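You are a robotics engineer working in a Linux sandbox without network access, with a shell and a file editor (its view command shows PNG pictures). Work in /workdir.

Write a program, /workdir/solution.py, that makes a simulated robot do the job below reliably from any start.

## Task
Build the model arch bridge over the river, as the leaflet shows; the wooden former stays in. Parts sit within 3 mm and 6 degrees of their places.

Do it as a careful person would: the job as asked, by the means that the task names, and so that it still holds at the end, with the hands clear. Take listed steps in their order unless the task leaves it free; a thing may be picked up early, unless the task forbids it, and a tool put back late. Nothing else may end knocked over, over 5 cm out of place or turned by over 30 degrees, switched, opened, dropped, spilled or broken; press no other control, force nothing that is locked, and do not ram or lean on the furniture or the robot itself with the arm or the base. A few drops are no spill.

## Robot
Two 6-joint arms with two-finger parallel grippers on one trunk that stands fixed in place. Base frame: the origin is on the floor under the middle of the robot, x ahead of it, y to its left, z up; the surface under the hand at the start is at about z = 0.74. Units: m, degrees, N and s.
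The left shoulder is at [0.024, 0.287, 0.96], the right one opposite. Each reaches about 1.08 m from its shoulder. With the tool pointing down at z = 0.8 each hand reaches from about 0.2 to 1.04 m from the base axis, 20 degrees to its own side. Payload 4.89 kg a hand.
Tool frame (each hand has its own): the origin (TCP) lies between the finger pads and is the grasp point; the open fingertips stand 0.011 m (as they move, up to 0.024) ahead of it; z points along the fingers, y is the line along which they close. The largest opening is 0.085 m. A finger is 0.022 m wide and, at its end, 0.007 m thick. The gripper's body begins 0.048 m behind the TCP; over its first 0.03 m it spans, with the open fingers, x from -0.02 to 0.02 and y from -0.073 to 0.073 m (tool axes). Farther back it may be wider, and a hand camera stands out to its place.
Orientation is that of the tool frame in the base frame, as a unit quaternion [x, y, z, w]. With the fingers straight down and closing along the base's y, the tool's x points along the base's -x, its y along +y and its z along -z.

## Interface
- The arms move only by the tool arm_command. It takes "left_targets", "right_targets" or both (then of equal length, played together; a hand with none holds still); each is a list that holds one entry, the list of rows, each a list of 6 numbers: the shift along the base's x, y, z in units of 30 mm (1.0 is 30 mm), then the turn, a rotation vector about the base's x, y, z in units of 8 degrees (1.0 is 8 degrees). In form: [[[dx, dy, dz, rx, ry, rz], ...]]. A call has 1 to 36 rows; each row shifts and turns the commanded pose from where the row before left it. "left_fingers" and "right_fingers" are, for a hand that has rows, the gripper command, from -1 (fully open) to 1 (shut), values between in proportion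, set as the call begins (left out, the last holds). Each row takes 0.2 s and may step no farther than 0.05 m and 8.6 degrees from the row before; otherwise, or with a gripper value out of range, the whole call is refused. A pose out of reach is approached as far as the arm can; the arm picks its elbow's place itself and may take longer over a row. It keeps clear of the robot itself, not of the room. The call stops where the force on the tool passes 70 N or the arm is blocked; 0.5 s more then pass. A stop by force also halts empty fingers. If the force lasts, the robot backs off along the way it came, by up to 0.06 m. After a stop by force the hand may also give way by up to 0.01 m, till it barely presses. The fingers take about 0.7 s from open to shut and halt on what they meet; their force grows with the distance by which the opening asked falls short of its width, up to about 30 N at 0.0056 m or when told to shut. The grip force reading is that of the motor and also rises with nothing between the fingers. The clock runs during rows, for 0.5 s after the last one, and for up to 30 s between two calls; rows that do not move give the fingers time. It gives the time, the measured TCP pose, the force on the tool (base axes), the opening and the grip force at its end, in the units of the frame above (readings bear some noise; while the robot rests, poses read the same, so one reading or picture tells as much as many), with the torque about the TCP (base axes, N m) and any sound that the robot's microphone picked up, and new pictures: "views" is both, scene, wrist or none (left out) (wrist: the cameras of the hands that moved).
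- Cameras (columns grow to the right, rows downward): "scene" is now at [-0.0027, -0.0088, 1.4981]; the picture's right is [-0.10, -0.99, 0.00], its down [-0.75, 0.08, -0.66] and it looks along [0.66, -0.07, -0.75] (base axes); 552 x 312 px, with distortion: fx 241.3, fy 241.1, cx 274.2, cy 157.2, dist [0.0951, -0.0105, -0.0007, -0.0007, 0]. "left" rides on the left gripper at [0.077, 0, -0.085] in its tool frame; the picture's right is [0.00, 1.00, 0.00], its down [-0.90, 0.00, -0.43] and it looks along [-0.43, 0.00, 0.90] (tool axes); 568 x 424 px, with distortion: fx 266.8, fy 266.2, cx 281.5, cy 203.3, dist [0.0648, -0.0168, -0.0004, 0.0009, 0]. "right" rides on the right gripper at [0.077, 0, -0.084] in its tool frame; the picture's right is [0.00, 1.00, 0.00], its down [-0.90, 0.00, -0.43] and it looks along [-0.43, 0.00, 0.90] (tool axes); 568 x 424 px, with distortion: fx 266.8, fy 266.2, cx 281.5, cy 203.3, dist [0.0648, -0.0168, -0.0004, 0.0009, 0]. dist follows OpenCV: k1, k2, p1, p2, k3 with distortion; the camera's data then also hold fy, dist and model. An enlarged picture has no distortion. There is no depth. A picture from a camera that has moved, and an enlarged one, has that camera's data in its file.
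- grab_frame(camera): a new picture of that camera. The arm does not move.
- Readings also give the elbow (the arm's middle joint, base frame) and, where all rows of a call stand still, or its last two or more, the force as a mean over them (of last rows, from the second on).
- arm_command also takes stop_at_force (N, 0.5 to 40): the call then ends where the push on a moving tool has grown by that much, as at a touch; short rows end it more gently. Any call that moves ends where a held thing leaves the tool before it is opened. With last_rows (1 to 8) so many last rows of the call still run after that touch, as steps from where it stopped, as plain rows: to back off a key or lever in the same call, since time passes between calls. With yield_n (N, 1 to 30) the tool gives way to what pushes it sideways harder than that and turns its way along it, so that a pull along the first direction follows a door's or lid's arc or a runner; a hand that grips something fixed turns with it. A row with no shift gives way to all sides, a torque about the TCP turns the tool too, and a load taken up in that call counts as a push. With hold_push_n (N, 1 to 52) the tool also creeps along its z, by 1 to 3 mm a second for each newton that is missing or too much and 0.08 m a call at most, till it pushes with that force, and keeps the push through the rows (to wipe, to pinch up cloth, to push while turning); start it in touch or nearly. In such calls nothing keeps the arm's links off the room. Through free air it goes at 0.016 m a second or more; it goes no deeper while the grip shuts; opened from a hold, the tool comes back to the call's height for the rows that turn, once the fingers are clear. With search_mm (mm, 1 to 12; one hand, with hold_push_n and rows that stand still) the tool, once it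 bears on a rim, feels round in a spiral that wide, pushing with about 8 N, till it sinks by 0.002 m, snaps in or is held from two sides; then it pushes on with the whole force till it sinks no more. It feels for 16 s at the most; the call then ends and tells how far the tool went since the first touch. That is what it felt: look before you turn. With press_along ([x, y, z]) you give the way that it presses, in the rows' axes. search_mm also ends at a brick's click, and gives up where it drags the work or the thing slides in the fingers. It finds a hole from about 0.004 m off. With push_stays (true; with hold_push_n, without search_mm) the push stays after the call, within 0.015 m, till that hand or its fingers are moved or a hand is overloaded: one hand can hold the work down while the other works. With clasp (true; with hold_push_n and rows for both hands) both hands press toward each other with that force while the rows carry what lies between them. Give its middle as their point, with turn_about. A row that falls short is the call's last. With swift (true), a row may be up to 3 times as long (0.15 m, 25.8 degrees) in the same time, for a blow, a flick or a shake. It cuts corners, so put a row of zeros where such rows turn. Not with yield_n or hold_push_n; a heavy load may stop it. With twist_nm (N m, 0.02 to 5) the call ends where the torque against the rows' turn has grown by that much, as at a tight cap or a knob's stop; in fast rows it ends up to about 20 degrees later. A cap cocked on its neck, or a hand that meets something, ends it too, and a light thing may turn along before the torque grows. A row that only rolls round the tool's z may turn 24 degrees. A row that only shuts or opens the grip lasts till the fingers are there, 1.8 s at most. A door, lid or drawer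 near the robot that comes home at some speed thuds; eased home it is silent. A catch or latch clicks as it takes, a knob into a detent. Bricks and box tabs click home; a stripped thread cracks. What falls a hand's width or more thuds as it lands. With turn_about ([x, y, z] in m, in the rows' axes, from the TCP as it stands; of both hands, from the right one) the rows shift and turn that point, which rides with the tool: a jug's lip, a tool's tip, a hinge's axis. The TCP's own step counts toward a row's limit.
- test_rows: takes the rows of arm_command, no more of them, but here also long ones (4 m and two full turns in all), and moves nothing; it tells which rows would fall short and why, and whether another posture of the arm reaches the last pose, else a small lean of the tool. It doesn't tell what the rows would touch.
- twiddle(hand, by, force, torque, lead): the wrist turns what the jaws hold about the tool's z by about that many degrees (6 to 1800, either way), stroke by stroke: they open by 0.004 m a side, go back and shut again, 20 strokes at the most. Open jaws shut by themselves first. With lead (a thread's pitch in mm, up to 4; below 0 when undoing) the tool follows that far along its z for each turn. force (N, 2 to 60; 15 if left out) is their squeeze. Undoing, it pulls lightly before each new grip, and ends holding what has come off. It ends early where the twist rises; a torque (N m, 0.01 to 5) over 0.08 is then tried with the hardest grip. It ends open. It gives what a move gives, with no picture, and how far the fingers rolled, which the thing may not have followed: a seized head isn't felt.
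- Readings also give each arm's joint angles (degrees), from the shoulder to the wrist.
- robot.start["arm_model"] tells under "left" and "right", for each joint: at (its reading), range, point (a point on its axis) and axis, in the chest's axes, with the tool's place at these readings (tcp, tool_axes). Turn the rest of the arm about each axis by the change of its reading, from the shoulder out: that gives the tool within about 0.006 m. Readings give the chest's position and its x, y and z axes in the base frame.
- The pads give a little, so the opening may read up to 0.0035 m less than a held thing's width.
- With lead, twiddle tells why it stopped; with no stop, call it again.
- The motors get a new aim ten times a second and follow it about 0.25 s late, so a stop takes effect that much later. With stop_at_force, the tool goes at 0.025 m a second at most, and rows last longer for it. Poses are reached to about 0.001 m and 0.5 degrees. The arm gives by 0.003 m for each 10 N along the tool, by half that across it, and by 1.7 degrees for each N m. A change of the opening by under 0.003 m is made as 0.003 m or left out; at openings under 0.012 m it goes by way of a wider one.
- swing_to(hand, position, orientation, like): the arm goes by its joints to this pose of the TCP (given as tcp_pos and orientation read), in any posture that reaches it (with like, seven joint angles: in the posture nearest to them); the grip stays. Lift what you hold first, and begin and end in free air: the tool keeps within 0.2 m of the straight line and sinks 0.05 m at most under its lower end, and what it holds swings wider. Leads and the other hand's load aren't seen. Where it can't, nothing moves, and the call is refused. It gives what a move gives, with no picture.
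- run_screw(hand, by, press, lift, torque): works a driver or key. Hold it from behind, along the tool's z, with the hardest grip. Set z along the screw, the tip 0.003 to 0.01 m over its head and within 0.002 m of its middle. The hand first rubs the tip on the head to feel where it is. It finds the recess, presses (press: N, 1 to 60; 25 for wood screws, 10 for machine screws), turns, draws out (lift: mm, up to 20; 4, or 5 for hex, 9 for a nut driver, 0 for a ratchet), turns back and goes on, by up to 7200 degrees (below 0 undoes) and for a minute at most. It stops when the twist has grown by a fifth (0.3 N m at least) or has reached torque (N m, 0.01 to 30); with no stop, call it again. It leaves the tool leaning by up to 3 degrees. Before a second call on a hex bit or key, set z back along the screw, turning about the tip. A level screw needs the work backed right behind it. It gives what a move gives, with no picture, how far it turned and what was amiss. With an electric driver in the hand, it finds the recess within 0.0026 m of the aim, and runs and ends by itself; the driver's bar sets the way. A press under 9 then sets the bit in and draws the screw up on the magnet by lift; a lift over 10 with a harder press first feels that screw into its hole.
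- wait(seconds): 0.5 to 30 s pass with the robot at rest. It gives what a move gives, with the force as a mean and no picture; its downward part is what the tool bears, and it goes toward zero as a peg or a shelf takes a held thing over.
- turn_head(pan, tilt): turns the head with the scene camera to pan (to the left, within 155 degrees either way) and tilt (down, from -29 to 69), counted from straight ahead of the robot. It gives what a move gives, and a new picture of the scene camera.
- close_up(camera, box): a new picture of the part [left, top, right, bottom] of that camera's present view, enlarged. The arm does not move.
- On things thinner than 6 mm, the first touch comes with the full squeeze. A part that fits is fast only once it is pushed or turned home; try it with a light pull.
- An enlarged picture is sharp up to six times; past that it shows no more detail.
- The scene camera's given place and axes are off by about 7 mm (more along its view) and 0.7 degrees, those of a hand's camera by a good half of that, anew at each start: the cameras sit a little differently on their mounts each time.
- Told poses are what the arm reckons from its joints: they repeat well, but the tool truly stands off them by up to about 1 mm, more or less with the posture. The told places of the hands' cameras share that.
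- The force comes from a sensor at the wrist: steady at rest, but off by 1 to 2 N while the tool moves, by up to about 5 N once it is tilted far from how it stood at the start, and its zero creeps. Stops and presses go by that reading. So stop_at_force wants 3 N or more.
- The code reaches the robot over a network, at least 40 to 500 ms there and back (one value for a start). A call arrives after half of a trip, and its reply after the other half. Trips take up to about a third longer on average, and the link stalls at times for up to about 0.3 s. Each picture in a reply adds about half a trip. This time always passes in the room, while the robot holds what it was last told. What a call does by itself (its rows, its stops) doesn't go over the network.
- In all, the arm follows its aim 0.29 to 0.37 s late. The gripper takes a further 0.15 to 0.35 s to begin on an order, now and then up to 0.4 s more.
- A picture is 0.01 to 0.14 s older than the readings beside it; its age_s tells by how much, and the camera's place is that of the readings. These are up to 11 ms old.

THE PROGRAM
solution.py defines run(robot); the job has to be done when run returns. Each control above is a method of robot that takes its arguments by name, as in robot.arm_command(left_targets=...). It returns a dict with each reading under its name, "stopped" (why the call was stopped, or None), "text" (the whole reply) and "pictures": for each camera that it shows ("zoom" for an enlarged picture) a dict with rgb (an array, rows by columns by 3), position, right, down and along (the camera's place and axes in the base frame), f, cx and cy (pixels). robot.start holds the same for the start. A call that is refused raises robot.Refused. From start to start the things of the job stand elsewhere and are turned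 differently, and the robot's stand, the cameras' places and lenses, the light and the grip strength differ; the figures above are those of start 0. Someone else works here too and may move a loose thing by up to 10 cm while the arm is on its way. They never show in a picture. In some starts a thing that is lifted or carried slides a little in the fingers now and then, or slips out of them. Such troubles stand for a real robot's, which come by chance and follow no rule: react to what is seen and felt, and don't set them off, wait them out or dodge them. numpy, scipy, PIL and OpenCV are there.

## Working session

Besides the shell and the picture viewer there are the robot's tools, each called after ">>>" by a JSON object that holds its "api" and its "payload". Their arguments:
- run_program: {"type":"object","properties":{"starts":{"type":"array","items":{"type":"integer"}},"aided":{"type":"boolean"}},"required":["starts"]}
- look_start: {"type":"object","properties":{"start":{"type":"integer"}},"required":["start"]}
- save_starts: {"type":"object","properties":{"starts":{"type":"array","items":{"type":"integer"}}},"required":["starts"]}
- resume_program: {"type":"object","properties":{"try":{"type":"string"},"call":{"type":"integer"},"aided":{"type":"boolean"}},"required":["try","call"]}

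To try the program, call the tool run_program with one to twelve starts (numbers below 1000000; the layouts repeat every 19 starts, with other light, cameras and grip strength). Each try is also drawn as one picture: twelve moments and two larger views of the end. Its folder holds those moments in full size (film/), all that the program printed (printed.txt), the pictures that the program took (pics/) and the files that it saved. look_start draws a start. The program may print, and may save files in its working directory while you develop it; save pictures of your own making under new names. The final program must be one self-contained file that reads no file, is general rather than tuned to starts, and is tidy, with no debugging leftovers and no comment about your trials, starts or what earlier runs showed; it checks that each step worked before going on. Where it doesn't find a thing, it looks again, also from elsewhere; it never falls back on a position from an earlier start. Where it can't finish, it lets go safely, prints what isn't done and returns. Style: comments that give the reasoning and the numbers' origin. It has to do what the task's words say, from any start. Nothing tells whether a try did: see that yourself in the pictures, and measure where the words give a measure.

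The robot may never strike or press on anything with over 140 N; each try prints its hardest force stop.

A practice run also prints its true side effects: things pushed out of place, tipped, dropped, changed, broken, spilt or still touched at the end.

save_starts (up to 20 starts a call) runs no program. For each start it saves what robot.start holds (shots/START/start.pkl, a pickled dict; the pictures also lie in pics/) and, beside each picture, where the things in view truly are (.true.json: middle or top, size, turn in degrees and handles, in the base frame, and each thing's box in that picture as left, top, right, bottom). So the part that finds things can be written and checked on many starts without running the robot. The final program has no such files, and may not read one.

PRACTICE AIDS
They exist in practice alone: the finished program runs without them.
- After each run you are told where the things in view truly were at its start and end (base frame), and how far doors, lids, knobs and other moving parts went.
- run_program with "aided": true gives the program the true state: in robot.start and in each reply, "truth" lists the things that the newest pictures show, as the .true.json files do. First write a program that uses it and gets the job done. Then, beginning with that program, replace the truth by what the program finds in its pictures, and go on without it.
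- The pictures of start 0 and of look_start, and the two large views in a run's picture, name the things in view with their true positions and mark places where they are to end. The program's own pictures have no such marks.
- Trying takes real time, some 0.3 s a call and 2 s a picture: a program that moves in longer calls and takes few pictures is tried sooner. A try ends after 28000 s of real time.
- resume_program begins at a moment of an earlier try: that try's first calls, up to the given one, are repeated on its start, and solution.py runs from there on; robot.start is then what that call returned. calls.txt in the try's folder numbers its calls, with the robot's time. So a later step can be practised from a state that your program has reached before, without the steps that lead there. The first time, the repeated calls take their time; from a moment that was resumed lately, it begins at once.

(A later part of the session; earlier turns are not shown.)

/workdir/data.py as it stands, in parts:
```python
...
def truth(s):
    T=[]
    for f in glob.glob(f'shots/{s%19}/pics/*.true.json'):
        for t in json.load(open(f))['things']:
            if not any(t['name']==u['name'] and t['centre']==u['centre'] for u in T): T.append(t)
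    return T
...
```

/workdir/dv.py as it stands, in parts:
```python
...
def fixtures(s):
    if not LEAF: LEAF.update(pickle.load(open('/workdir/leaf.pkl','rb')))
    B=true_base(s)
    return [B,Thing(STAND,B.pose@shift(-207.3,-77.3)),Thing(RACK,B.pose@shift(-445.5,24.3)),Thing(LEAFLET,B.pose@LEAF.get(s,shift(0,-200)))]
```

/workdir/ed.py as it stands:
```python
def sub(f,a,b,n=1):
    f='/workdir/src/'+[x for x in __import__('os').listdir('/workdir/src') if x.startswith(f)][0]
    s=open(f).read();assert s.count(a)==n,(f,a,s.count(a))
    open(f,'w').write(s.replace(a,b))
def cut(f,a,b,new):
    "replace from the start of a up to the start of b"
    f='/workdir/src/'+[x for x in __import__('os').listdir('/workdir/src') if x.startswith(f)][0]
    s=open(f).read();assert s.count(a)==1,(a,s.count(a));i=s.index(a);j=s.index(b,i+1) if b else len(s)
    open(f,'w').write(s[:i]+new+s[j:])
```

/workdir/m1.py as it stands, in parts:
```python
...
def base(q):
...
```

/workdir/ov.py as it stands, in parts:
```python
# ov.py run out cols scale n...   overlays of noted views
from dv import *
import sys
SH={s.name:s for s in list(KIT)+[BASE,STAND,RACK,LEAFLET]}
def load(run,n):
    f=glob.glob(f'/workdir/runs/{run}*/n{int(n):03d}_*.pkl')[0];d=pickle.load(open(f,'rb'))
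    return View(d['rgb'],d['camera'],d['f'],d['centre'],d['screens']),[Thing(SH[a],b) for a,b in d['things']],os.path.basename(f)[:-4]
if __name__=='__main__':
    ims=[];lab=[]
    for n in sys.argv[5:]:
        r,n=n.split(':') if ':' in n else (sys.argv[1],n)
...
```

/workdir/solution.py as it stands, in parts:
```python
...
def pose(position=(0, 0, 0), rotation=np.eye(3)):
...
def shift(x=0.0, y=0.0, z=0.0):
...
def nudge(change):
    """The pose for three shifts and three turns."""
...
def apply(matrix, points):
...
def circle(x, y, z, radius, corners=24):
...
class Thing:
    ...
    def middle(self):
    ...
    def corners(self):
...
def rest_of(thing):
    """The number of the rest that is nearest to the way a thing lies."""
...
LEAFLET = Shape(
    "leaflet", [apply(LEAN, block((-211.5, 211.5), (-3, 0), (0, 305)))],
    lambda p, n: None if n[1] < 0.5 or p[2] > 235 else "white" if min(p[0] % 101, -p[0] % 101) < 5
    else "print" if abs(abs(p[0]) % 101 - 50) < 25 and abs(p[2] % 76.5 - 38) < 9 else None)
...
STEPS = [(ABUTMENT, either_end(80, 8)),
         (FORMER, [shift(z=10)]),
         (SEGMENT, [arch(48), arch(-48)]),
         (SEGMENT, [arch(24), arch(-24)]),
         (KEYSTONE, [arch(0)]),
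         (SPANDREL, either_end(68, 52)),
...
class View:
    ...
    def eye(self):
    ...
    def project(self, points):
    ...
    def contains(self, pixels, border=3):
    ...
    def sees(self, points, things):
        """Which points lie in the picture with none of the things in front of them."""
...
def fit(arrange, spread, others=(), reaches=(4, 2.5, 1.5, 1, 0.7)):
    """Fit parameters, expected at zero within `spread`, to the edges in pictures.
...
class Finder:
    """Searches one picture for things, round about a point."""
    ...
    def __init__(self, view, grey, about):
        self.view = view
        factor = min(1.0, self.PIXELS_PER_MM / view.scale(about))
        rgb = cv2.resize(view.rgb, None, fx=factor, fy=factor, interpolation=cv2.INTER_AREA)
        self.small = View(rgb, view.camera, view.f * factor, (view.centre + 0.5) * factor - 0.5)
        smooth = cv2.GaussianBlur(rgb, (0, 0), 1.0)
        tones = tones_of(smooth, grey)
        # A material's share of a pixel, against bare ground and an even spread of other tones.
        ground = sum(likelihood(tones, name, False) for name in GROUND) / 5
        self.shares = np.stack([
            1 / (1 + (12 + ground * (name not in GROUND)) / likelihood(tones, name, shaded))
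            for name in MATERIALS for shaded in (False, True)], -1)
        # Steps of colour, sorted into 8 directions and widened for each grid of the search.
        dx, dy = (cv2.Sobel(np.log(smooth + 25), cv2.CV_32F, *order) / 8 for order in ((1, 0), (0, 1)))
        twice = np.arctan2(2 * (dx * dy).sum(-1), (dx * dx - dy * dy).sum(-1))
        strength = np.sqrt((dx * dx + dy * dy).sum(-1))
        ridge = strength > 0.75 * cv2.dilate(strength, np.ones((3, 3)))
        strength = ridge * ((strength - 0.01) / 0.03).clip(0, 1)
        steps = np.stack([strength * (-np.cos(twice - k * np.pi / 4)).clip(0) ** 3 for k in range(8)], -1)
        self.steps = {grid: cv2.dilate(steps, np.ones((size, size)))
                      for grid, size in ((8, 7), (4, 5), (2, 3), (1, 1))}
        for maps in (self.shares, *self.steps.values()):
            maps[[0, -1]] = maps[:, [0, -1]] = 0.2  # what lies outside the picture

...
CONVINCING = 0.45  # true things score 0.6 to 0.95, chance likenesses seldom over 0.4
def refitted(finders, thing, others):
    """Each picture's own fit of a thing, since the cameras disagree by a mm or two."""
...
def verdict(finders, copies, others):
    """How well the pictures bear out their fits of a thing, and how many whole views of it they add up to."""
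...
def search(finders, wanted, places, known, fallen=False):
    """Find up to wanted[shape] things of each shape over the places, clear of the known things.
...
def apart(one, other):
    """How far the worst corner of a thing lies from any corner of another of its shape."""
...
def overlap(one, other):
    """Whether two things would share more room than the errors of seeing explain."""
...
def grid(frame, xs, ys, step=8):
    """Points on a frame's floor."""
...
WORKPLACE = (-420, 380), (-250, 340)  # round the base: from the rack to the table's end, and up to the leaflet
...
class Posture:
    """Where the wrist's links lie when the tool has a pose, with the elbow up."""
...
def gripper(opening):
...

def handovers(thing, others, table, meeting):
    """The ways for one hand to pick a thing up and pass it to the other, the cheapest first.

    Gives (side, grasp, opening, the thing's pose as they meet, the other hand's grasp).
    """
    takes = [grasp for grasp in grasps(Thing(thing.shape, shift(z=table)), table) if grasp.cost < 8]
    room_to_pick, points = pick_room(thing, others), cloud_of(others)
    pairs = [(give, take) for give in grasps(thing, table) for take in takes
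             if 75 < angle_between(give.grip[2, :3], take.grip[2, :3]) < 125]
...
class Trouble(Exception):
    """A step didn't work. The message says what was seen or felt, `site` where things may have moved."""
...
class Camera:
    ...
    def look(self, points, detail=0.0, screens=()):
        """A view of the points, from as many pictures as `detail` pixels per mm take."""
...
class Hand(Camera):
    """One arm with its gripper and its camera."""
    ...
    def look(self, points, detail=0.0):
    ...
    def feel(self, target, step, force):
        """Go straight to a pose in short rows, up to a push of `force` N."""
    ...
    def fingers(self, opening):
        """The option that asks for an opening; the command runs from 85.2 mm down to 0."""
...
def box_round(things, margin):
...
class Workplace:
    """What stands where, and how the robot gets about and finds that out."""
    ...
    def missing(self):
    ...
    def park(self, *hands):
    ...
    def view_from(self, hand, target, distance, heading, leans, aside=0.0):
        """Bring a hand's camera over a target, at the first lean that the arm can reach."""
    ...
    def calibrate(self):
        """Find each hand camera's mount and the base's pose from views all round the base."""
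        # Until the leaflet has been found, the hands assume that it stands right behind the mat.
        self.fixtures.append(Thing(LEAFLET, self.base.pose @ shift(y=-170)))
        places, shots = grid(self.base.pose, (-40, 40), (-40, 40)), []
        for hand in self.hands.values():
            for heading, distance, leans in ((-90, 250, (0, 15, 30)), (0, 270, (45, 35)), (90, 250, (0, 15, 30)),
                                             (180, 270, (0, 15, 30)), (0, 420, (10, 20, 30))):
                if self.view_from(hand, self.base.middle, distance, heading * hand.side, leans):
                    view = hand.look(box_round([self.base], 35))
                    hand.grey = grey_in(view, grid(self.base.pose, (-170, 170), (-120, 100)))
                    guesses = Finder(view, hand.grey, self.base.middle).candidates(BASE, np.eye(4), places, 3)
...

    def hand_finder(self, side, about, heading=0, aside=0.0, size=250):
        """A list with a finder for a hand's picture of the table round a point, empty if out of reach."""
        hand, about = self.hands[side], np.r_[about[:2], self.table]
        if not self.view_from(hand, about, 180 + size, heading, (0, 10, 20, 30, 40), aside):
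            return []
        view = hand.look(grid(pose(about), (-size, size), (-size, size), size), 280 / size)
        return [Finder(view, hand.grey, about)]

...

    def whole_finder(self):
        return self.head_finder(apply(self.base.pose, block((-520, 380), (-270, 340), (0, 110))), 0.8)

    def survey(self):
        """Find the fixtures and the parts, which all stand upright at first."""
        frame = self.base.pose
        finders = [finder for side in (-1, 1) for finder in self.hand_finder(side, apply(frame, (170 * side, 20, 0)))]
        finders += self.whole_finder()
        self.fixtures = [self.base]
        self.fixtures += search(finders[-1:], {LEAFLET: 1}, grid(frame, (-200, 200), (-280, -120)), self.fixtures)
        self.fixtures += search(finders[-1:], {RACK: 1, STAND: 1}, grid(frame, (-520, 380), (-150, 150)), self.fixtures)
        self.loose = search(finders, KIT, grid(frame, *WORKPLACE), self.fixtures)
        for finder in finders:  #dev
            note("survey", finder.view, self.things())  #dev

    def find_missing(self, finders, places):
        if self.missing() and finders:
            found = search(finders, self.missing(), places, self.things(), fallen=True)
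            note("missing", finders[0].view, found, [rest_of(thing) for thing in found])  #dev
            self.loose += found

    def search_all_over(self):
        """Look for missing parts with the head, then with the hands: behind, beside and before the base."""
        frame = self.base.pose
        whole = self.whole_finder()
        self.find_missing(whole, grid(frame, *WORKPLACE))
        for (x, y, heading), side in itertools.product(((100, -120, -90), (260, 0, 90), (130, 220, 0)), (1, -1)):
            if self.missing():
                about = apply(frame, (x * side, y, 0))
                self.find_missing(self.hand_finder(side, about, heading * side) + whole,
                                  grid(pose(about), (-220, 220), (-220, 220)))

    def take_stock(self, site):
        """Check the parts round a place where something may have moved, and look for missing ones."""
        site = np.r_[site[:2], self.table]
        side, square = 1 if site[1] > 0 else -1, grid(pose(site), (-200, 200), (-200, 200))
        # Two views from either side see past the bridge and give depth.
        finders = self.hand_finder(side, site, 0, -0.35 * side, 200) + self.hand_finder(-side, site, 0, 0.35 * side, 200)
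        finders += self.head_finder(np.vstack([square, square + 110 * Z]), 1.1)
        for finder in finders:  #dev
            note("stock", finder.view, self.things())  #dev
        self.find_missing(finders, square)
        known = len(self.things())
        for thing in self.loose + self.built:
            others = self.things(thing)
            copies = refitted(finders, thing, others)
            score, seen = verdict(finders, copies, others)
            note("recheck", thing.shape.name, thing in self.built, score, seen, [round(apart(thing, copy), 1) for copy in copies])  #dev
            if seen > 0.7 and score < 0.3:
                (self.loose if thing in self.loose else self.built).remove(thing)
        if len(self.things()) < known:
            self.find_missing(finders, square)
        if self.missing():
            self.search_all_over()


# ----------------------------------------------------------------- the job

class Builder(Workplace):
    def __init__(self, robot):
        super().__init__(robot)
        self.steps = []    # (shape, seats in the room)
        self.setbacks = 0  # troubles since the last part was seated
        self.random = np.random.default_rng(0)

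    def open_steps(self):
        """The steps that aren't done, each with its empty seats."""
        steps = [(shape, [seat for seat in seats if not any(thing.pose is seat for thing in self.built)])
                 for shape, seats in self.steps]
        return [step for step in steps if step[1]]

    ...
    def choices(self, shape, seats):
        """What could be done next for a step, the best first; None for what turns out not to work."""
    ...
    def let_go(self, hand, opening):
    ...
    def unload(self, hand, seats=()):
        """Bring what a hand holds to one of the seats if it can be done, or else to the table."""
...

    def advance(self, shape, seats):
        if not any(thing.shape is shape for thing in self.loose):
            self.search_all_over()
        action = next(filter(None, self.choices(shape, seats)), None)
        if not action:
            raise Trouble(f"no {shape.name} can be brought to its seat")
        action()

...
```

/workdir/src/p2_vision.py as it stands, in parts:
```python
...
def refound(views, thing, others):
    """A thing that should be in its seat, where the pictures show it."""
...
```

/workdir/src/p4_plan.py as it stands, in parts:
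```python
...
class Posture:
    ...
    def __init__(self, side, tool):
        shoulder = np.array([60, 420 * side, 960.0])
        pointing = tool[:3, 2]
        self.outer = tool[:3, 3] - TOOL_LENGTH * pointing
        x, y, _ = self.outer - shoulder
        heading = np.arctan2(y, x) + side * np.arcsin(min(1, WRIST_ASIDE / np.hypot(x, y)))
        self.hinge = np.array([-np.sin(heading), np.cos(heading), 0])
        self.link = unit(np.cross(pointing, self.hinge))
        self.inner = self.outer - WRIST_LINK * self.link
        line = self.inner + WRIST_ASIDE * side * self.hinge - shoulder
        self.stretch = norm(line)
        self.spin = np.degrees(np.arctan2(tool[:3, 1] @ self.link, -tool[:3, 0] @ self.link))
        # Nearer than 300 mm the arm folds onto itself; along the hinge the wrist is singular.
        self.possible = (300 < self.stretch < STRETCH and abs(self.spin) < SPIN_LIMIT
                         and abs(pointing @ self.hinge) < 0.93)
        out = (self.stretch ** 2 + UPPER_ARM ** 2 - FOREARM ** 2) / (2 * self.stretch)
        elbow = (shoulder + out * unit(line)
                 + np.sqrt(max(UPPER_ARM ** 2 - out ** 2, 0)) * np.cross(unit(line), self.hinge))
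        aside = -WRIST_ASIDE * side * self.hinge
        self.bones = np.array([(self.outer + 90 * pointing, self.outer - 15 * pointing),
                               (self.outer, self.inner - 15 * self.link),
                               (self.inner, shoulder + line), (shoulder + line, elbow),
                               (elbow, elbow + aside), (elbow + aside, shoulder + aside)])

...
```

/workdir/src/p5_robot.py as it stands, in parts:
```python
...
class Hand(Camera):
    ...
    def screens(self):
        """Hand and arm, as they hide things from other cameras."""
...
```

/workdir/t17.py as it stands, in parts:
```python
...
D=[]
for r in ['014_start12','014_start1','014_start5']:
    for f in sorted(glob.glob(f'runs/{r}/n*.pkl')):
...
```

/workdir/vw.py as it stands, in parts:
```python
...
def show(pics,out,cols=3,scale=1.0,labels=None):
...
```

```bash
cd /workdir && python3 - <<'P'
from ed import *
cut('p6','    def advance(self, shape, seats):',None,'''    def next_part(self):
        shape, seats = self.open_steps()[0]
        if not any(thing.shape is shape for thing in self.loose):
            self.search_all_over()
        for thing, seat in itertools.product(self.loose, seats):
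            if thing.shape is shape and apart(thing, Thing(shape, seat)) < SEATED:  # it has fallen into place
                self.loose.remove(thing)
                self.built.append(Thing(shape, seat))
                return
        action = next(filter(None, self.choices(shape, seats)), None)
        if not action:
            raise Trouble(f"no {shape.name} can be brought to its seat")
        action()

    def advance(self):
        """Do the next thing that is due."""
        holders = [hand for hand in self.hands.values() if hand.held]
        if self.preparations:
            self.preparations[0]()
            del self.preparations[0]
        elif holders:
            self.unload(holders[0])
        elif self.sites:
            self.take_stock(self.sites[0])
            del self.sites[0]
        else:
            self.next_part()
            if not self.open_steps():
                self.sites.append(self.base.middle)

    def attempt(self, action, *arguments):
        try:
            action(*arguments)
        except Trouble as trouble:
            print(f"Setback: {trouble}.")
            note("TROUBLE", trouble)  #dev
            self.setbacks += 1
            if trouble.site is not None and not self.preparations:
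                self.sites.append(trouble.site)

    def put_down_here(self, hand):
        """The last resort: lower the held thing onto whatever is under it."""
        hand.feel(shift(z=self.table - 2 - hand.load.corners[:, 2].min()) @ hand.aim, 3, 5)
        self.let_go(hand, hand.width + 9)

    def build(self):
        # The 15 parts take about 20 rounds; the rest is for setbacks.
        for _ in range(100):
            if self.setbacks > 10 or not (self.preparations or self.sites or self.open_steps()):
                break
            self.attempt(self.advance)
        for hand in self.hands.values():
            for ending in (self.unload, self.put_down_here):
                if hand.held:
                    self.attempt(ending, hand)
            self.attempt(self.park, hand)
        if self.preparations:
            print("Not done: the whole bridge.")
        for shape, seats in self.open_steps():
            print(f"Not done: {len(seats)} x {shape.name}.")
        note("end", len(self.built))  #dev


def run(robot):
    Builder(robot).build()
''')
sub('p6','''        self.steps = []    # (shape, seats in the room)
        self.setbacks = 0  # troubles since the last part was seated
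''','''        self.preparations = [self.find_base, self.calibrate, self.survey, self.lay_out]
        self.steps = []    # (shape, seats in the room)
        self.sites = []    # places that want a look, since something may have moved there
        self.setbacks = 0  # troubles since the last part was seated
''')
sub('p6','''    def open_steps(self):''','''    def lay_out(self):
        self.steps = [(shape, [self.base.pose @ seat for seat in seats]) for shape, seats in STEPS]

    def open_steps(self):''')
sub('p6','''            note("survey", finder.view, self.things())  #dev
''','''            note("survey", finder.view, self.things())  #dev
        self.search_all_over()
''')
sub('p6','''        self.fixtures.append(Thing(LEAFLET, self.base.pose @ shift(y=-170)))''','''        self.fixtures = [self.base, Thing(LEAFLET, self.base.pose @ shift(y=-170))]''')
cut('p6','    def hand_finder(self','    def whole_finder','''    def align(self, view, spread):
        """Correct a view's camera on the base. Returns the change."""
        camera = view.camera
        return nudge(fit(lambda values: [(view, camera @ nudge(values), self.base)], spread, self.built)[0])

    def hand_finder(self, side, about, heading=0, aside=0.0, size=250):
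        """A list with a finder for a hand's picture of the table round a point, empty if out of reach."""
        hand, about = self.hands[side], np.r_[about[:2], self.table]
        if not self.view_from(hand, about, 180 + size, heading, (0, 10, 20, 30, 40), aside):
            return []
        view = hand.look(grid(pose(about), (-size, size), (-size, size), size), 280 / size)
        self.align(view, [0.7] * 3 + [0.1] * 3)
        return [Finder(view, hand.grey, about)]

    def head_finder(self, points, detail):
        """A list with a finder for the head's picture of the points."""
        self.park()
        view = self.head.look(np.vstack([points, box_round([self.base], 20)]), detail)
        self.head.mount = self.head.mount @ self.align(view, [4, 4, 6, 0.4, 0.4, 0.4])
        return [Finder(view, self.head.grey, self.base.middle)]

''')
cut('p6','    def find_missing(self','\n# ----------------------------------------------------------------- the job','''    def find_missing(self, finders, places):
        """Look for missing parts, flat on the table first, then on or against other things."""
        if self.missing() and finders:
            found = search(finders, self.missing(), places, self.things(), fallen=True)
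            note("missing", finders[0].view, found, [rest_of(thing) for thing in found])  #dev
            self.loose += found

    def search_all_over(self):
        """Look for missing parts with the head, then with the hands: behind, beside and before the base."""
        if not self.missing():
            return
        frame = self.base.pose
        whole = self.whole_finder()
        self.find_missing(whole, grid(frame, *WORKPLACE))
        for (x, y, heading), side in itertools.product(((100, -120, -90), (260, 0, 90), (130, 220, 0)), (1, -1)):
            if self.missing():
                about = apply(frame, (x * side, y, 0))
                self.find_missing(self.hand_finder(side, about, heading * side) + whole,
                                  grid(pose(about), (-220, 220), (-220, 220)))

    def recheck(self, finders, thing):
        """Forget a part that the pictures don't show; a built one that has left its seat is loose again."""
        others = self.things(thing)
        if thing in self.built and any(overlap(Thing(thing.shape, shift(z=height) @ thing.pose), other)
                                       for other in self.built if other is not thing for height in (8, 20)):
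            return  # what lies on it hides it and would show that it has moved
        seen = refound([finder.view for finder in finders], thing, others) if thing in self.built else thing
        score, shown = verdict(finders, refitted(finders, seen, others), others)
        note("recheck", thing.shape.name, thing in self.built, score, shown, seen.score, apart(seen, thing))  #dev
        if shown > 0.7 and (score < 0.3 or apart(seen, thing) > SEATED):
            (self.loose if thing in self.loose else self.built).remove(thing)
            if score > CONVINCING:
                self.loose.append(seen)

    def take_stock(self, site):
        """Check the parts round a place where something may have moved, and look for missing ones."""
        site = np.r_[site[:2], self.table]
        side, square = 1 if site[1] > 0 else -1, grid(pose(site), (-200, 200), (-200, 200))
        # Two views from either side see past the bridge and give depth.
        finders = self.hand_finder(side, site, 0, -0.35 * side, 200)
        finders += self.hand_finder(-side, site, 0, 0.35 * side, 200)
        finders += self.head_finder(np.vstack([square, square + 110 * Z]), 1.1)
        for finder in finders:  #dev
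            note("stock", finder.view, self.things(), "grey", finder.grey, "site", site, len(self.fixtures), len(self.loose))  #dev
        self.find_missing(finders, square)
        known = len(self.things())
        for thing in self.loose + self.built[::-1]:
            self.recheck(finders, thing)
        if len(self.things()) < known:
            self.find_missing(finders, square)
        self.search_all_over()

''')
sub('p3','''        self.view = view
''','''        self.view = view
        self.grey = grey  #dev
''')
P
cat > src/z_dev.py <<'P'


import time as _time, pickle as _pickle, os as _os
_N={'k':0,'t':_time.time(),'truth':{},'hit':{}}
np.set_printoptions(precision=2,suppress=True,linewidth=200)
INJECT=INJECT_CONFIG
_run=run
def run(robot):
    _N['robot']=robot;_N['rng']=np.random.default_rng(int(robot.start['pictures']['scene']['rgb'].sum())+INJECT.get('seed',0))
    class Spy:
        def __getattr__(s,n):
            a=getattr(robot,n)
            if not callable(a) or isinstance(a,type): return a
            def f(**k):
                r=a(**k);_N['calls']=_N.get('calls',0)+1;_N['clock']=r.get('clock',_N.get('clock'))
                if r.get('truth'): _N['truth']=r['truth'];_pickle.dump((_N['calls'],_N['k'],r['truth']),open('truth.pkl','ab'))
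                return r
            return f
    try: _run(Spy())
    except Exception:
        import traceback;note('CRASH',traceback.format_exc());print('CRASH',traceback.format_exc()[-300:])
_travel=Workplace.travel
def _t(self,hand,target,opening=None,rise=(0,0)):
    if hand.held and rise==(25,3) and INJECT:
        n=hand.held.shape.name
        if not _N['hit'].get(n) and len(_N['hit'])<INJECT.get('most',99) and _N['rng'].random()<INJECT.get(n,INJECT.get('all',0)): _N['hit'][n]=1;_N['armed']=True
    return _travel(self,hand,target,opening,rise)
Workplace.travel=_t
_play=Hand.play
def _p(self,poses,**o):
    if self.held and _N.get('armed') and len(poses)>8:
        _N['armed']=False;a,b=INJECT.get('at',(0,1));k=int(np.clip(_N['rng'].uniform(a,b)*len(poses),3,len(poses)-4))
        _play(self,poses[:k],**o);h,w=self.held,self.width;note('INJECT',h.shape.name,self.load.middle,k,len(poses));self.held=None
        _play(self,poses[k:k+3],**self.fingers(min(w+25,85)));self.held=h
        _play(self,[poses[k+2]]*4,**self.fingers(0))
    return _play(self,poses,**o)
Hand.play=_p
_print=print
def print(*a,**k):
    if k or not str(a[0]).startswith('Setback'): _print(*a,**k)
def note(tag,*a):
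    out=[]
    if a and isinstance(a[0],View):
        v,things=a[:2];a=a[2:];_N['k']+=1;out.append(f"#{_N['k']}")
        _pickle.dump(dict(rgb=v.rgb.clip(0,255).astype(np.uint8),camera=v.camera,f=v.f,centre=v.centre,screens=v.screens,things=[(t.shape.name,t.pose) for t in things],extra=a),open(f"n{_N['k']:03d}_{tag}.pkl",'wb'))
        if tag in('base','missing','askew') or tag=='survey' and v.rgb.shape[1]>600: out+=[f'{t.shape.name[:9]} {t.score:.2f} {t.middle.round()};' for t in things]
    for x in a: out.append(f'{x:.2f}' if isinstance(x,(float,np.floating)) else str(x))
    print(f"[{_N.get('calls',0)} {_N.get('clock') or 0:.0f}s {_time.time()-_N['t']:.0f}r]",tag,*out,flush=True,file=open('log.txt','a'))
P
cat > build.sh <<'P'
#!/bin/bash
# build.sh [final | 'dict(all=.3,...)' fault injection]
cd /workdir
if [ "$1" = final ]; then cat src/p*.py | grep -v '#dev$' > solution.py; else cat src/p*.py src/z_dev.py | sed "s/INJECT_CONFIG/${1:-dict()}/" > solution.py; fi
python3 -m py_compile solution.py && wc -l solution.py && python3 -m pyflakes solution.py 2>/dev/null | head
P
cat > lg.sh <<'P'
#!/bin/bash
# lg.sh run : the noteworthy lines of each start's log
for d in /workdir/runs/$1*; do echo "== $(basename $d)"; python3 - $d <<'Q'
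import sys,re
L=open(sys.argv[1]+'/log.txt').read().split('\n')
num=lambda s:[float(x) for x in re.findall(r'-?\d+\.?\d*',s)]
crash=False
for i,l in enumerate(L):
    w=l.split('] ',1)[-1];t=w.split(' ')[0];show=t in('TROUBLE','CRASH','missing','handover','drag','press','dragged','taking','end','INJECT','askew') or (l and not l.startswith('[') and i>len(L)-9)
    if t=='mounts': show=num(w)[19]<.9
    if t=='over':
        n=num(w);show=max(abs(n[1]),abs(n[2]))>2.5 or abs(n[3])>8 or max(map(abs,n[4:7]))>3 or n[7]<.78
    if t=='confirm': n=num(w);show=n[1]<.5 or n[2]<.65
    if t=='placed': n=num(w);show=n[1]<.75 or n[2]>2.4
    if t=='seat': n=num(w);show=abs(n[2])>1.6 or n[8]<1.5
    if t=='recheck': n=num(w);show=(n[0]<.5 or n[3]>2.4) and n[1]>.5
    if t=='move':
        n=num(w);show=n[3]>0 or n[4]>16 or n[7]<742
    if show:
        l=re.sub(r'^\[(\d+) \d+s (\d+)r\]',r'\1/\2',l);l=re.sub(r'(\d{2,})\.\d*',r'\1',l)
        print(re.sub(r' +',' ',l).replace('[ ','[')[:int(__import__('os').environ.get('W',130))])
Q
done
P
./build.sh; python3 - <<'P'
import sys;sys.path.insert(0,'/workdir')
from ov import *
ims=[]
for r,n in [('014_start12',17),('014_start12',38),('014_start12',54),('014_start12',66),('014_start1',41),('014_start5',42)]:
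    v,T,l=load(r,n);tool=v.screens[0][1];im=v.rgb.astype(np.uint8).copy()
    log=open(f'runs/{r}/log.txt').read();pre=log[:log.index(f'overhead #{n}')];side=1 if ' left ' in pre[pre.rindex('] move '):].split('\n')[0] else -1
    v.screens=[(gripper(30).solids,tool),(Posture(side,tool).solids,np.eye(4))]
    P=grid(shift(z=760),(400,1100),(-300,400),6);P=P[v.contains(v.project(P))];P=P[~v.sees(P,[])]
    for u in v.project(P).round().astype(int): cv2.circle(im,tuple(u),1,(0,255,255),-1)
    ims.append(im)
show(ims,'v/o.png',3,.6)
P
```

```text
2013 solution.pyTraceback (most recent call last):
  File "<stdin>", line 6, in <module>
ValueError: substring not found
```

View /workdir/v/o.png

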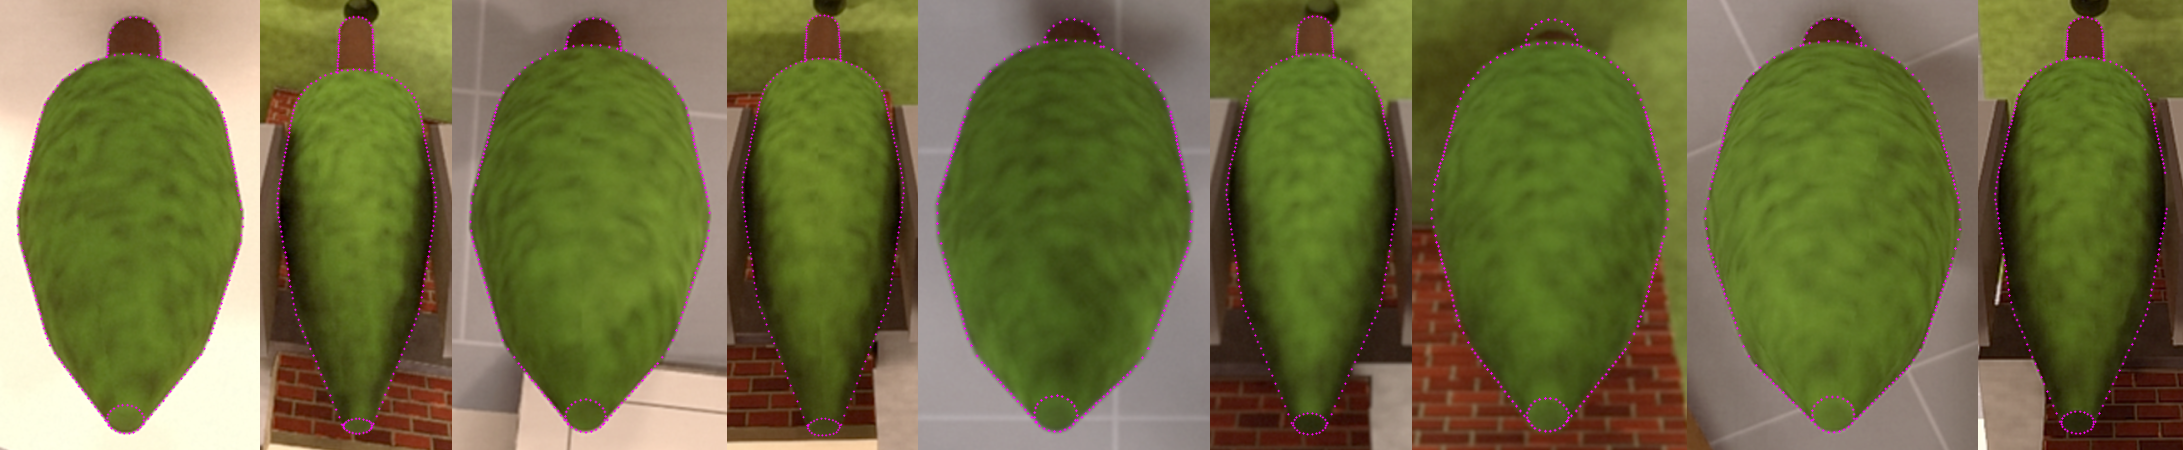

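```bash
cd /workdir && python3 - <<'P'
import sys;sys.path.insert(0,'/workdir')
from ov import *
import re
ims=[]
for r in ['014_start12','014_start1']:
  log=open(f'runs/{r}/log.txt').read()
  for m in list(re.finditer(r'overhead #(\d+)',log))[0:12:3]:
    v,T,l=load(r,int(m[1]));tool=v.screens[0][1];im=v.rgb.astype(np.uint8).copy()
    pre=log[:m.start()];side=1 if ' left ' in pre[pre.rindex('] move '):].split('\n')[0] else -1
    v.screens=[(gripper(30).solids,tool),(Posture(side,tool).solids,np.eye(4))]
    P=grid(shift(z=760),(400,1400),(-300,400),6);P=P[v.contains(v.project(P))];P=P[~v.sees(P,[])]
    for u in v.project(P).round().astype(int): cv2.circle(im,tuple(u),1,(0,255,255),-1)
    ims.append(im)
show(ims,'v/o.png',4,.6)
P
```

```text
(no output)
```

View /workdir/v/o.png

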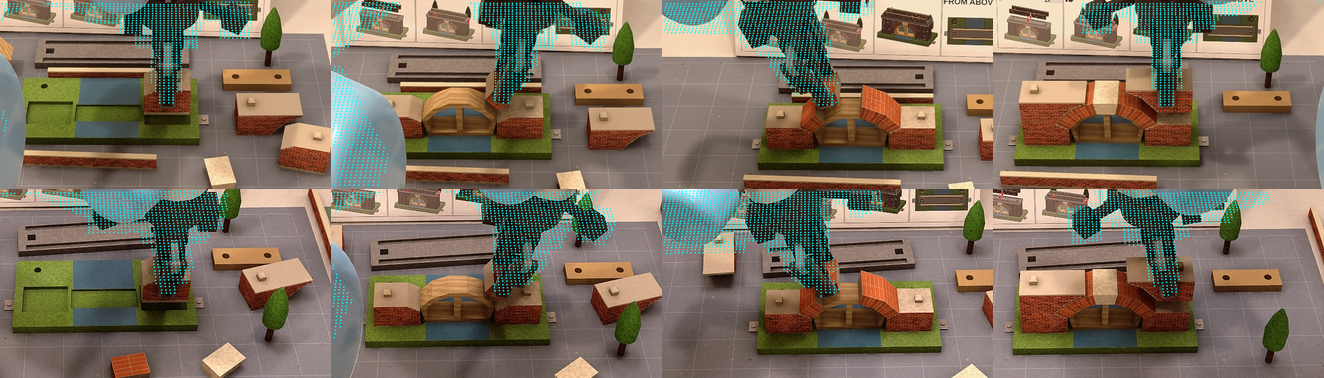

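```bash
cd /workdir && python3 - <<'P'
from ed import *
sub('p4','(elbow, elbow + aside), (elbow + aside','(elbow, elbow + 1.25 * aside), (elbow + aside')
P
./build.sh
```

```text
2013 solution.py
```

>>> {"api": "run_program", "payload": {"starts": [14,12,18,2], "aided": true}}

```text
start 14: the program ran to its end; ended at 1252 s after 425 calls; force stops 0; side effects: none; picture: runs/015_start14/film.png
truly, at the start (base frame, m): brick abutment middle [0.853, 0.138, 0.765], turned 15.0 degrees; curved brick spandrel middle [0.601, 0.089, 0.763], turned 1.0 degrees; brick abutment middle [0.576, -0.257, 0.765], turned 162.0 degrees; curved brick spandrel middle [0.876, -0.306, 0.763], turned -92.0 degrees; wooden arch former middle [0.968, 0.116, 0.77], turned -127.0 degrees; brick arch segment middle [0.748, 0.046, 0.749], turned -111.0 degrees; brick arch segment middle [0.75, -0.042, 0.749], turned 22.0 degrees; brick arch segment middle [0.674, -0.044, 0.749], turned 24.0 degrees; brick arch segment middle [0.57, -0.163, 0.749], turned -8.0 degrees; keystone middle [1.0, -0.318, 0.749], turned 120.0 degrees; road deck middle [1.0, -0.11, 0.746], turned -91.0 degrees; parapet wall middle [0.863, 0.219, 0.751], turned -8.0 degrees; parapet wall middle [0.862, -0.384, 0.751], turned -7.0 degrees; model poplar tree middle [0.746, -0.146, 0.791], turned 136.0 degrees; model poplar tree middle [0.678, -0.124, 0.791], turned -91.0 degrees; plastered partition middle [0.761, -0.483, 0.79], turned -90.0 degrees
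truly, at the end (base frame, m): brick abutment middle [0.856, 0.0, 0.773], turned 90.0 degrees; curved brick spandrel middle [0.856, -0.148, 0.815], turned -90.0 degrees; brick abutment middle [0.856, -0.16, 0.773], turned -90.0 degrees; curved brick spandrel middle [0.856, -0.011, 0.815], turned 90.0 degrees; wooden arch former middle [0.856, -0.08, 0.78], turned -90.0 degrees; brick arch segment middle [0.856, -0.128, 0.797], turned 90.0 degrees; brick arch segment middle [0.856, -0.107, 0.813], turned -90.0 degrees; brick arch segment middle [0.856, -0.032, 0.797], turned -90.0 degrees; brick arch segment middle [0.857, -0.053, 0.813], turned -90.0 degrees; keystone middle [0.855, -0.08, 0.819], turned -90.0 degrees; road deck middle [0.856, -0.079, 0.834], turned -90.0 degrees; parapet wall middle [0.877, -0.079, 0.846], turned 90.0 degrees; parapet wall middle [0.837, -0.079, 0.846], turned -90.0 degrees; model poplar tree middle [0.909, -0.172, 0.795], turned 166.0 degrees; model poplar tree middle [0.91, 0.011, 0.795], turned -152.0 degrees

start 12: the program ran to its end; ended at 1037 s after 371 calls; force stops 0; side effects: none; picture: runs/015_start12/film.png
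truly, at the start (base frame, m): brick abutment middle [0.722, 0.298, 0.765], turned -147.0 degrees; curved brick spandrel middle [0.618, 0.275, 0.763], turned 120.0 degrees; brick abutment middle [0.732, -0.187, 0.765], turned -104.0 degrees; curved brick spandrel middle [0.8, -0.145, 0.763], turned 91.0 degrees; wooden arch former middle [0.906, 0.26, 0.77], turned 91.0 degrees; brick arch segment middle [0.629, 0.11, 0.749], turned -138.0 degrees; brick arch segment middle [0.553, -0.176, 0.749], turned 50.0 degrees; brick arch segment middle [0.844, 0.272, 0.749], turned -168.0 degrees; brick arch segment middle [0.621, -0.017, 0.749], turned 62.0 degrees; keystone middle [0.696, -0.075, 0.749], turned 100.0 degrees; road deck middle [0.941, 0.07, 0.746], turned -90.0 degrees; parapet wall middle [0.72, 0.104, 0.751], turned 88.0 degrees; parapet wall middle [0.886, 0.059, 0.751], turned -90.0 degrees; model poplar tree middle [0.924, -0.157, 0.791], turned 136.0 degrees; model poplar tree middle [0.577, -0.086, 0.791], turned -1.0 degrees; plastered partition middle [0.711, -0.333, 0.79], turned -90.0 degrees
truly, at the end (base frame, m): brick abutment middle [0.806, 0.15, 0.773], turned 90.0 degrees; curved brick spandrel middle [0.806, 0.138, 0.815], turned 90.0 degrees; brick abutment middle [0.806, -0.01, 0.773], turned -90.0 degrees; curved brick spandrel middle [0.806, 0.002, 0.815], turned -90.0 degrees; wooden arch former middle [0.806, 0.07, 0.78], turned -90.0 degrees; brick arch segment middle [0.806, 0.043, 0.813], turned 90.0 degrees; brick arch segment middle [0.806, 0.022, 0.797], turned -90.0 degrees; brick arch segment middle [0.806, 0.118, 0.797], turned -90.0 degrees; brick arch segment middle [0.806, 0.097, 0.813], turned -90.0 degrees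; keystone middle [0.805, 0.07, 0.819], turned 90.0 degrees; road deck middle [0.806, 0.07, 0.834], turned -90.0 degrees; parapet wall middle [0.826, 0.07, 0.846], turned -90.0 degrees; parapet wall middle [0.786, 0.07, 0.846], turned 90.0 degrees; model poplar tree middle [0.859, -0.022, 0.795], turned 102.0 degrees; model poplar tree middle [0.859, 0.161, 0.795], turned 164.0 degrees

start 18: the program ran to its end; ended at 831 s after 323 calls; force stops 0; side effects: none; picture: runs/015_start18/film.png
truly, at the start (base frame, m): brick abutment middle [0.546, 0.176, 0.765], turned -162.0 degrees; curved brick spandrel middle [0.829, 0.344, 0.763], turned -165.0 degrees; brick abutment middle [0.578, -0.109, 0.765], turned 35.0 degrees; curved brick spandrel middle [0.783, -0.1, 0.763], turned 116.0 degrees; wooden arch former middle [0.646, 0.194, 0.77], turned -66.0 degrees; brick arch segment middle [0.686, 0.383, 0.749], turned 171.0 degrees; brick arch segment middle [0.663, -0.11, 0.749], turned -118.0 degrees; brick arch segment middle [0.942, 0.253, 0.749], turned -141.0 degrees; brick arch segment middle [0.708, 0.302, 0.749], turned 52.0 degrees; keystone middle [0.615, 0.081, 0.749], turned -150.0 degrees; road deck middle [0.941, 0.092, 0.746], turned -92.0 degrees; parapet wall middle [0.819, 0.406, 0.751], turned -2.0 degrees; parapet wall middle [0.881, -0.186, 0.751], turned 3.0 degrees; model poplar tree middle [0.862, 0.268, 0.791], turned 111.0 degrees; model poplar tree middle [0.989, -0.136, 0.791], turned -165.0 degrees; plastered partition middle [0.711, -0.283, 0.79], turned -90.0 degrees
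truly, at the end (base frame, m): brick abutment middle [0.806, 0.04, 0.773], turned -90.0 degrees; curved brick spandrel middle [0.806, 0.052, 0.815], turned -90.0 degrees; brick abutment middle [0.806, 0.2, 0.773], turned 90.0 degrees; curved brick spandrel middle [0.806, 0.188, 0.815], turned 90.0 degrees; wooden arch former middle [0.806, 0.119, 0.78], turned -90.0 degrees; brick arch segment middle [0.807, 0.071, 0.797], turned 90.0 degrees; brick arch segment middle [0.806, 0.168, 0.797], turned 90.0 degrees; brick arch segment middle [0.806, 0.146, 0.813], turned -90.0 degrees; brick arch segment middle [0.806, 0.093, 0.813], turned -90.0 degrees; keystone middle [0.806, 0.12, 0.819], turned -90.0 degrees; road deck middle [0.805, 0.12, 0.834], turned -90.0 degrees; parapet wall middle [0.786, 0.12, 0.846], turned 90.0 degrees; parapet wall middle [0.825, 0.119, 0.846], turned 90.0 degrees; model poplar tree middle [0.86, 0.212, 0.795], turned 21.0 degrees; model poplar tree middle [0.86, 0.027, 0.795], turned 137.0 degrees

start 2: the program ran to its end; ended at 807 s after 315 calls; force stops 0; side effects: none; picture: runs/015_start2/film.png
truly, at the start (base frame, m): brick abutment middle [0.528, 0.152, 0.765], turned -94.0 degrees; curved brick spandrel middle [0.737, 0.322, 0.763], turned 107.0 degrees; brick abutment middle [0.635, -0.05, 0.765], turned 92.0 degrees; curved brick spandrel middle [0.711, -0.091, 0.763], turned -84.0 degrees; wooden arch former middle [0.84, 0.353, 0.77], turned -179.0 degrees; brick arch segment middle [0.552, 0.387, 0.749], turned 31.0 degrees; brick arch segment middle [0.63, 0.293, 0.749], turned -175.0 degrees; brick arch segment middle [0.607, 0.068, 0.749], turned 101.0 degrees; brick arch segment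 middle [0.557, -0.022, 0.749], turned -153.0 degrees; keystone middle [0.505, 0.277, 0.749], turned 94.0 degrees; road deck middle [0.843, 0.178, 0.746], turned 98.0 degrees; parapet wall middle [0.812, 0.409, 0.751], turned -10.0 degrees; parapet wall middle [0.767, -0.186, 0.751], turned -4.0 degrees; model poplar tree middle [0.497, -0.088, 0.791], turned -9.0 degrees; model poplar tree middle [0.585, 0.162, 0.791], turned 10.0 degrees; plastered partition middle [0.611, -0.283, 0.79], turned -90.0 degrees
truly, at the end (base frame, m): brick abutment middle [0.706, 0.04, 0.773], turned -90.0 degrees; curved brick spandrel middle [0.706, 0.188, 0.815], turned 90.0 degrees; brick abutment middle [0.706, 0.2, 0.773], turned 90.0 degrees; curved brick spandrel middle [0.706, 0.052, 0.815], turned -90.0 degrees; wooden arch former middle [0.706, 0.12, 0.78], turned 90.0 degrees; brick arch segment middle [0.707, 0.072, 0.797], turned 90.0 degrees; brick arch segment middle [0.705, 0.093, 0.813], turned 90.0 degrees; brick arch segment middle [0.706, 0.147, 0.813], turned 90.0 degrees; brick arch segment middle [0.706, 0.168, 0.797], turned 90.0 degrees; keystone middle [0.706, 0.12, 0.819], turned -90.0 degrees; road deck middle [0.706, 0.12, 0.834], turned 90.0 degrees; parapet wall middle [0.726, 0.12, 0.846], turned 90.0 degrees; parapet wall middle [0.686, 0.12, 0.846], turned 90.0 degrees; model poplar tree middle [0.76, 0.028, 0.795], turned 178.0 degrees; door panel middle [0.611, -0.373, 0.775], turned -90.0 degrees; goods shed base middle [0.696, -0.55, 0.75], turned -90.0 degrees
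```

```bash
cd /workdir; ./lg.sh 015; cat > tr.py <<'P'
# true end state from truth.pkl: worst miss of each part from its seat
import pickle,sys,glob,numpy as np
def truths(d):
    f=open(d+'/truth.pkl','rb');L=[]
    while True:
        try:L.append(pickle.load(f))
        except EOFError:return L
if __name__=='__main__':
    c,k,t=truths(glob.glob('runs/'+sys.argv[1])[0])[-1];print(c,k,t[0]);print([(x['name'][:12],x.get('middle')) for x in t if 'tree' in x['name']])
P
python3 tr.py 015_start2
```

```text
== 015_start12
150/372 confirm #45 0.06 0.10 [0.5 0.76 0.24]
150/372 TROUBLE the arch segment isn't where it was thought to be
167/406 missing #49 arch segm 0.84 [658 47 749]; [0]
233/567 move deck left [940 69 746] 0 18 to [805 69 828] [-0. -0.29 -0.96] [-0. -0.29 -0.96] 61 69
269/775 move parapet left [885 58 751] 0 40 to [565 130 740] [-0.14 -0.14 -0.98] [0.07 0.12 -0.99] 22 22
282/836 seat [-0.12 0.26 0.53 0.12 -0.15 0.37] [0.3 -0.1 0.5]
302/894 placed #87 0.84 9.08 [-0.28 0.17 -8.94] [0.02 1.16 0.21]
302/894 TROUBLE the parapet doesn't look right in its seat
371/1088 end 15
== 015_start14
110/290 TROUBLE the arch segment is no longer in the fingers
130/327 missing #34 arch segm 0.73 [747 45 749]; [0]
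251/648 drag deck right [996 -115 778] [0.25 0.43 -0.87] [-17 -10 0. ]
255/665 press [-0.9 -0.1 3.3] [-0.16 0.07 -0.27 0.01 0.26 0.2 ]
256/668 dragged [1. 0.8 3.8] [-17 -9.33 -0.37 0. 0. 0.24]
258/675 move deck right [982 -120 746] 0 28 to [596 100 740] [0.01 0.56 -0.83] [-0.48 0.28 -0.83] 69 69
302/825 move parapet left [863 218 751] 0 3.42 to [676 180 740] [0. 0. -1.] [-0. -0. -1.] 22 22
341/988 TROUBLE the tree is no longer in the fingers
355/1013 missing #99 tree 0.70 [548 -118 755]; [1]
355/1013 recheck parapet True 0.85 2.49 0.90 2.98
370/1104 move tree right [548 -118 754] 1 14 to [575 -79 740] [0.81 0. -0.58] [0.39 0.39 -0.83] 43 43
387/1257 move tree left [576 -80 791] 0 28 to [910 11 744] [0.04 -0.13 -0.99] [0.14 -0. -0.99] 43 43
425/1387 recheck parapet True 0.85 2.83 0.94 2.49
425/1387 end 15
== 015_start18
269/707 move tree right [988 -136 791] 0 7.87 to [645 -99 740] [0.36 0.19 -0.91] [-0.35 0.2 -0.91] 43 43
285/761 seat [0.12 0.31 -1.86 -0.22 -0.14 0.26] [-1.2 -0.7 5.3]
323/854 end 15
== 015_start2
257/675 placed #78 0.88 2.44 [0.73 0.6 -1.06] [0.4 -2.67 0.06]
289/773 seat [0.05 -1.08 9.09 -0.12 0.2 0.08] [-0.4 -0.1 0.6]
315/822 end 15
315 91 {'name': 'brick abutment', 'centre': [0.706, 0.04, 0.773], 'size': [0.06, 0.044, 0.051], 'yaw': -90.0, 'tilt': 0, 'foot_top_z': [0.748, 0.799]}
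[('model poplar', None), ('model poplar', None)]
```

```bash
cd /workdir && cat > tr.py <<'P'
# tr.py run : from truth.pkl (aided runs), each part's last true miss from its seat
import pickle,sys,glob,numpy as np
def truths(d):
    f=open(d+'/truth.pkl','rb');L=[]
    while True:
        try:L.append(pickle.load(f))
        except EOFError:return L
SEAT={'brick abutment':[(0,80,773),(0,-80,773)],'curved brick spandrel':[(0,68,815),(0,-68,815)],'wooden arch former':[(0,0,780)],'brick arch segment':[(0,48.6,797),(0,-48.6,797),(0,26.6,813),(0,-26.6,813)],'keystone':[(0,0,819)],'road deck':[(0,0,834)],'parapet wall':[(20,0,846),(-20,0,846)],'model poplar tree':[(54,92,795),(54,-92,795)]}
if __name__=='__main__':
  for d in sorted(glob.glob('runs/'+sys.argv[1]+'*')):
    L=truths(d);T=[x for c,k,t in L[-8:] for x in t if x['name'] in SEAT]
    f=[x for x in T if 'former' in x['name']][-1]['centre'];B=np.array([round((f[0]*1000-5.6)/50)*50+5.6,round((f[1]*1000-19.75)/50)*50+19.75,0]);o=[]
    for n,S in SEAT.items():
        for s in S:
            c=[(np.linalg.norm(np.array(x['centre'])*1000-B-s),x['tilt']) for x in T if x['name']==n];c=[x for x in c if x[0]<12][-1:] or [(99,0)]
            o.append(f"{n.split()[-1][:2]}{c[0][0]:.1f}"+(f"/{c[0][1]}" if c[0][1] and 'seg' not in n else ''))
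    print(d[5:],*o)
P
python3 tr.py 015; python3 ov.py 015_start12 v/o.png 2 1 87 88 015_start2:78 015_start2:79
```

```text
015_start12 ab0.5 ab0.5 sp0.5 sp0.5 fo0.5 se0.5 se0.9 se0.8 se0.4 ke0.7 de0.5 wa0.5 wa0.5 tr1.0/1 tr0.7
015_start14 ab0.5 ab0.5 sp1.3 sp0.5 fo0.5 se0.5 se0.9 se1.5 se0.4 ke0.7 de1.3 wa1.9 wa1.9 tr0.8/1 tr0.7
015_start18 ab0.5 ab0.5 sp0.5 sp0.5 fo0.8 se0.5 se1.4 se0.5 se0.4 ke0.5 de0.7 wa1.0 wa0.5 tr0.5 tr0.8
015_start2 ab0.5 ab0.5 sp0.5 sp0.5 fo0.5 se0.5 se1.6 se0.8 se0.6 ke0.5 de0.5 wa0.5 wa0.5 tr0.5 tr0.5/1
```

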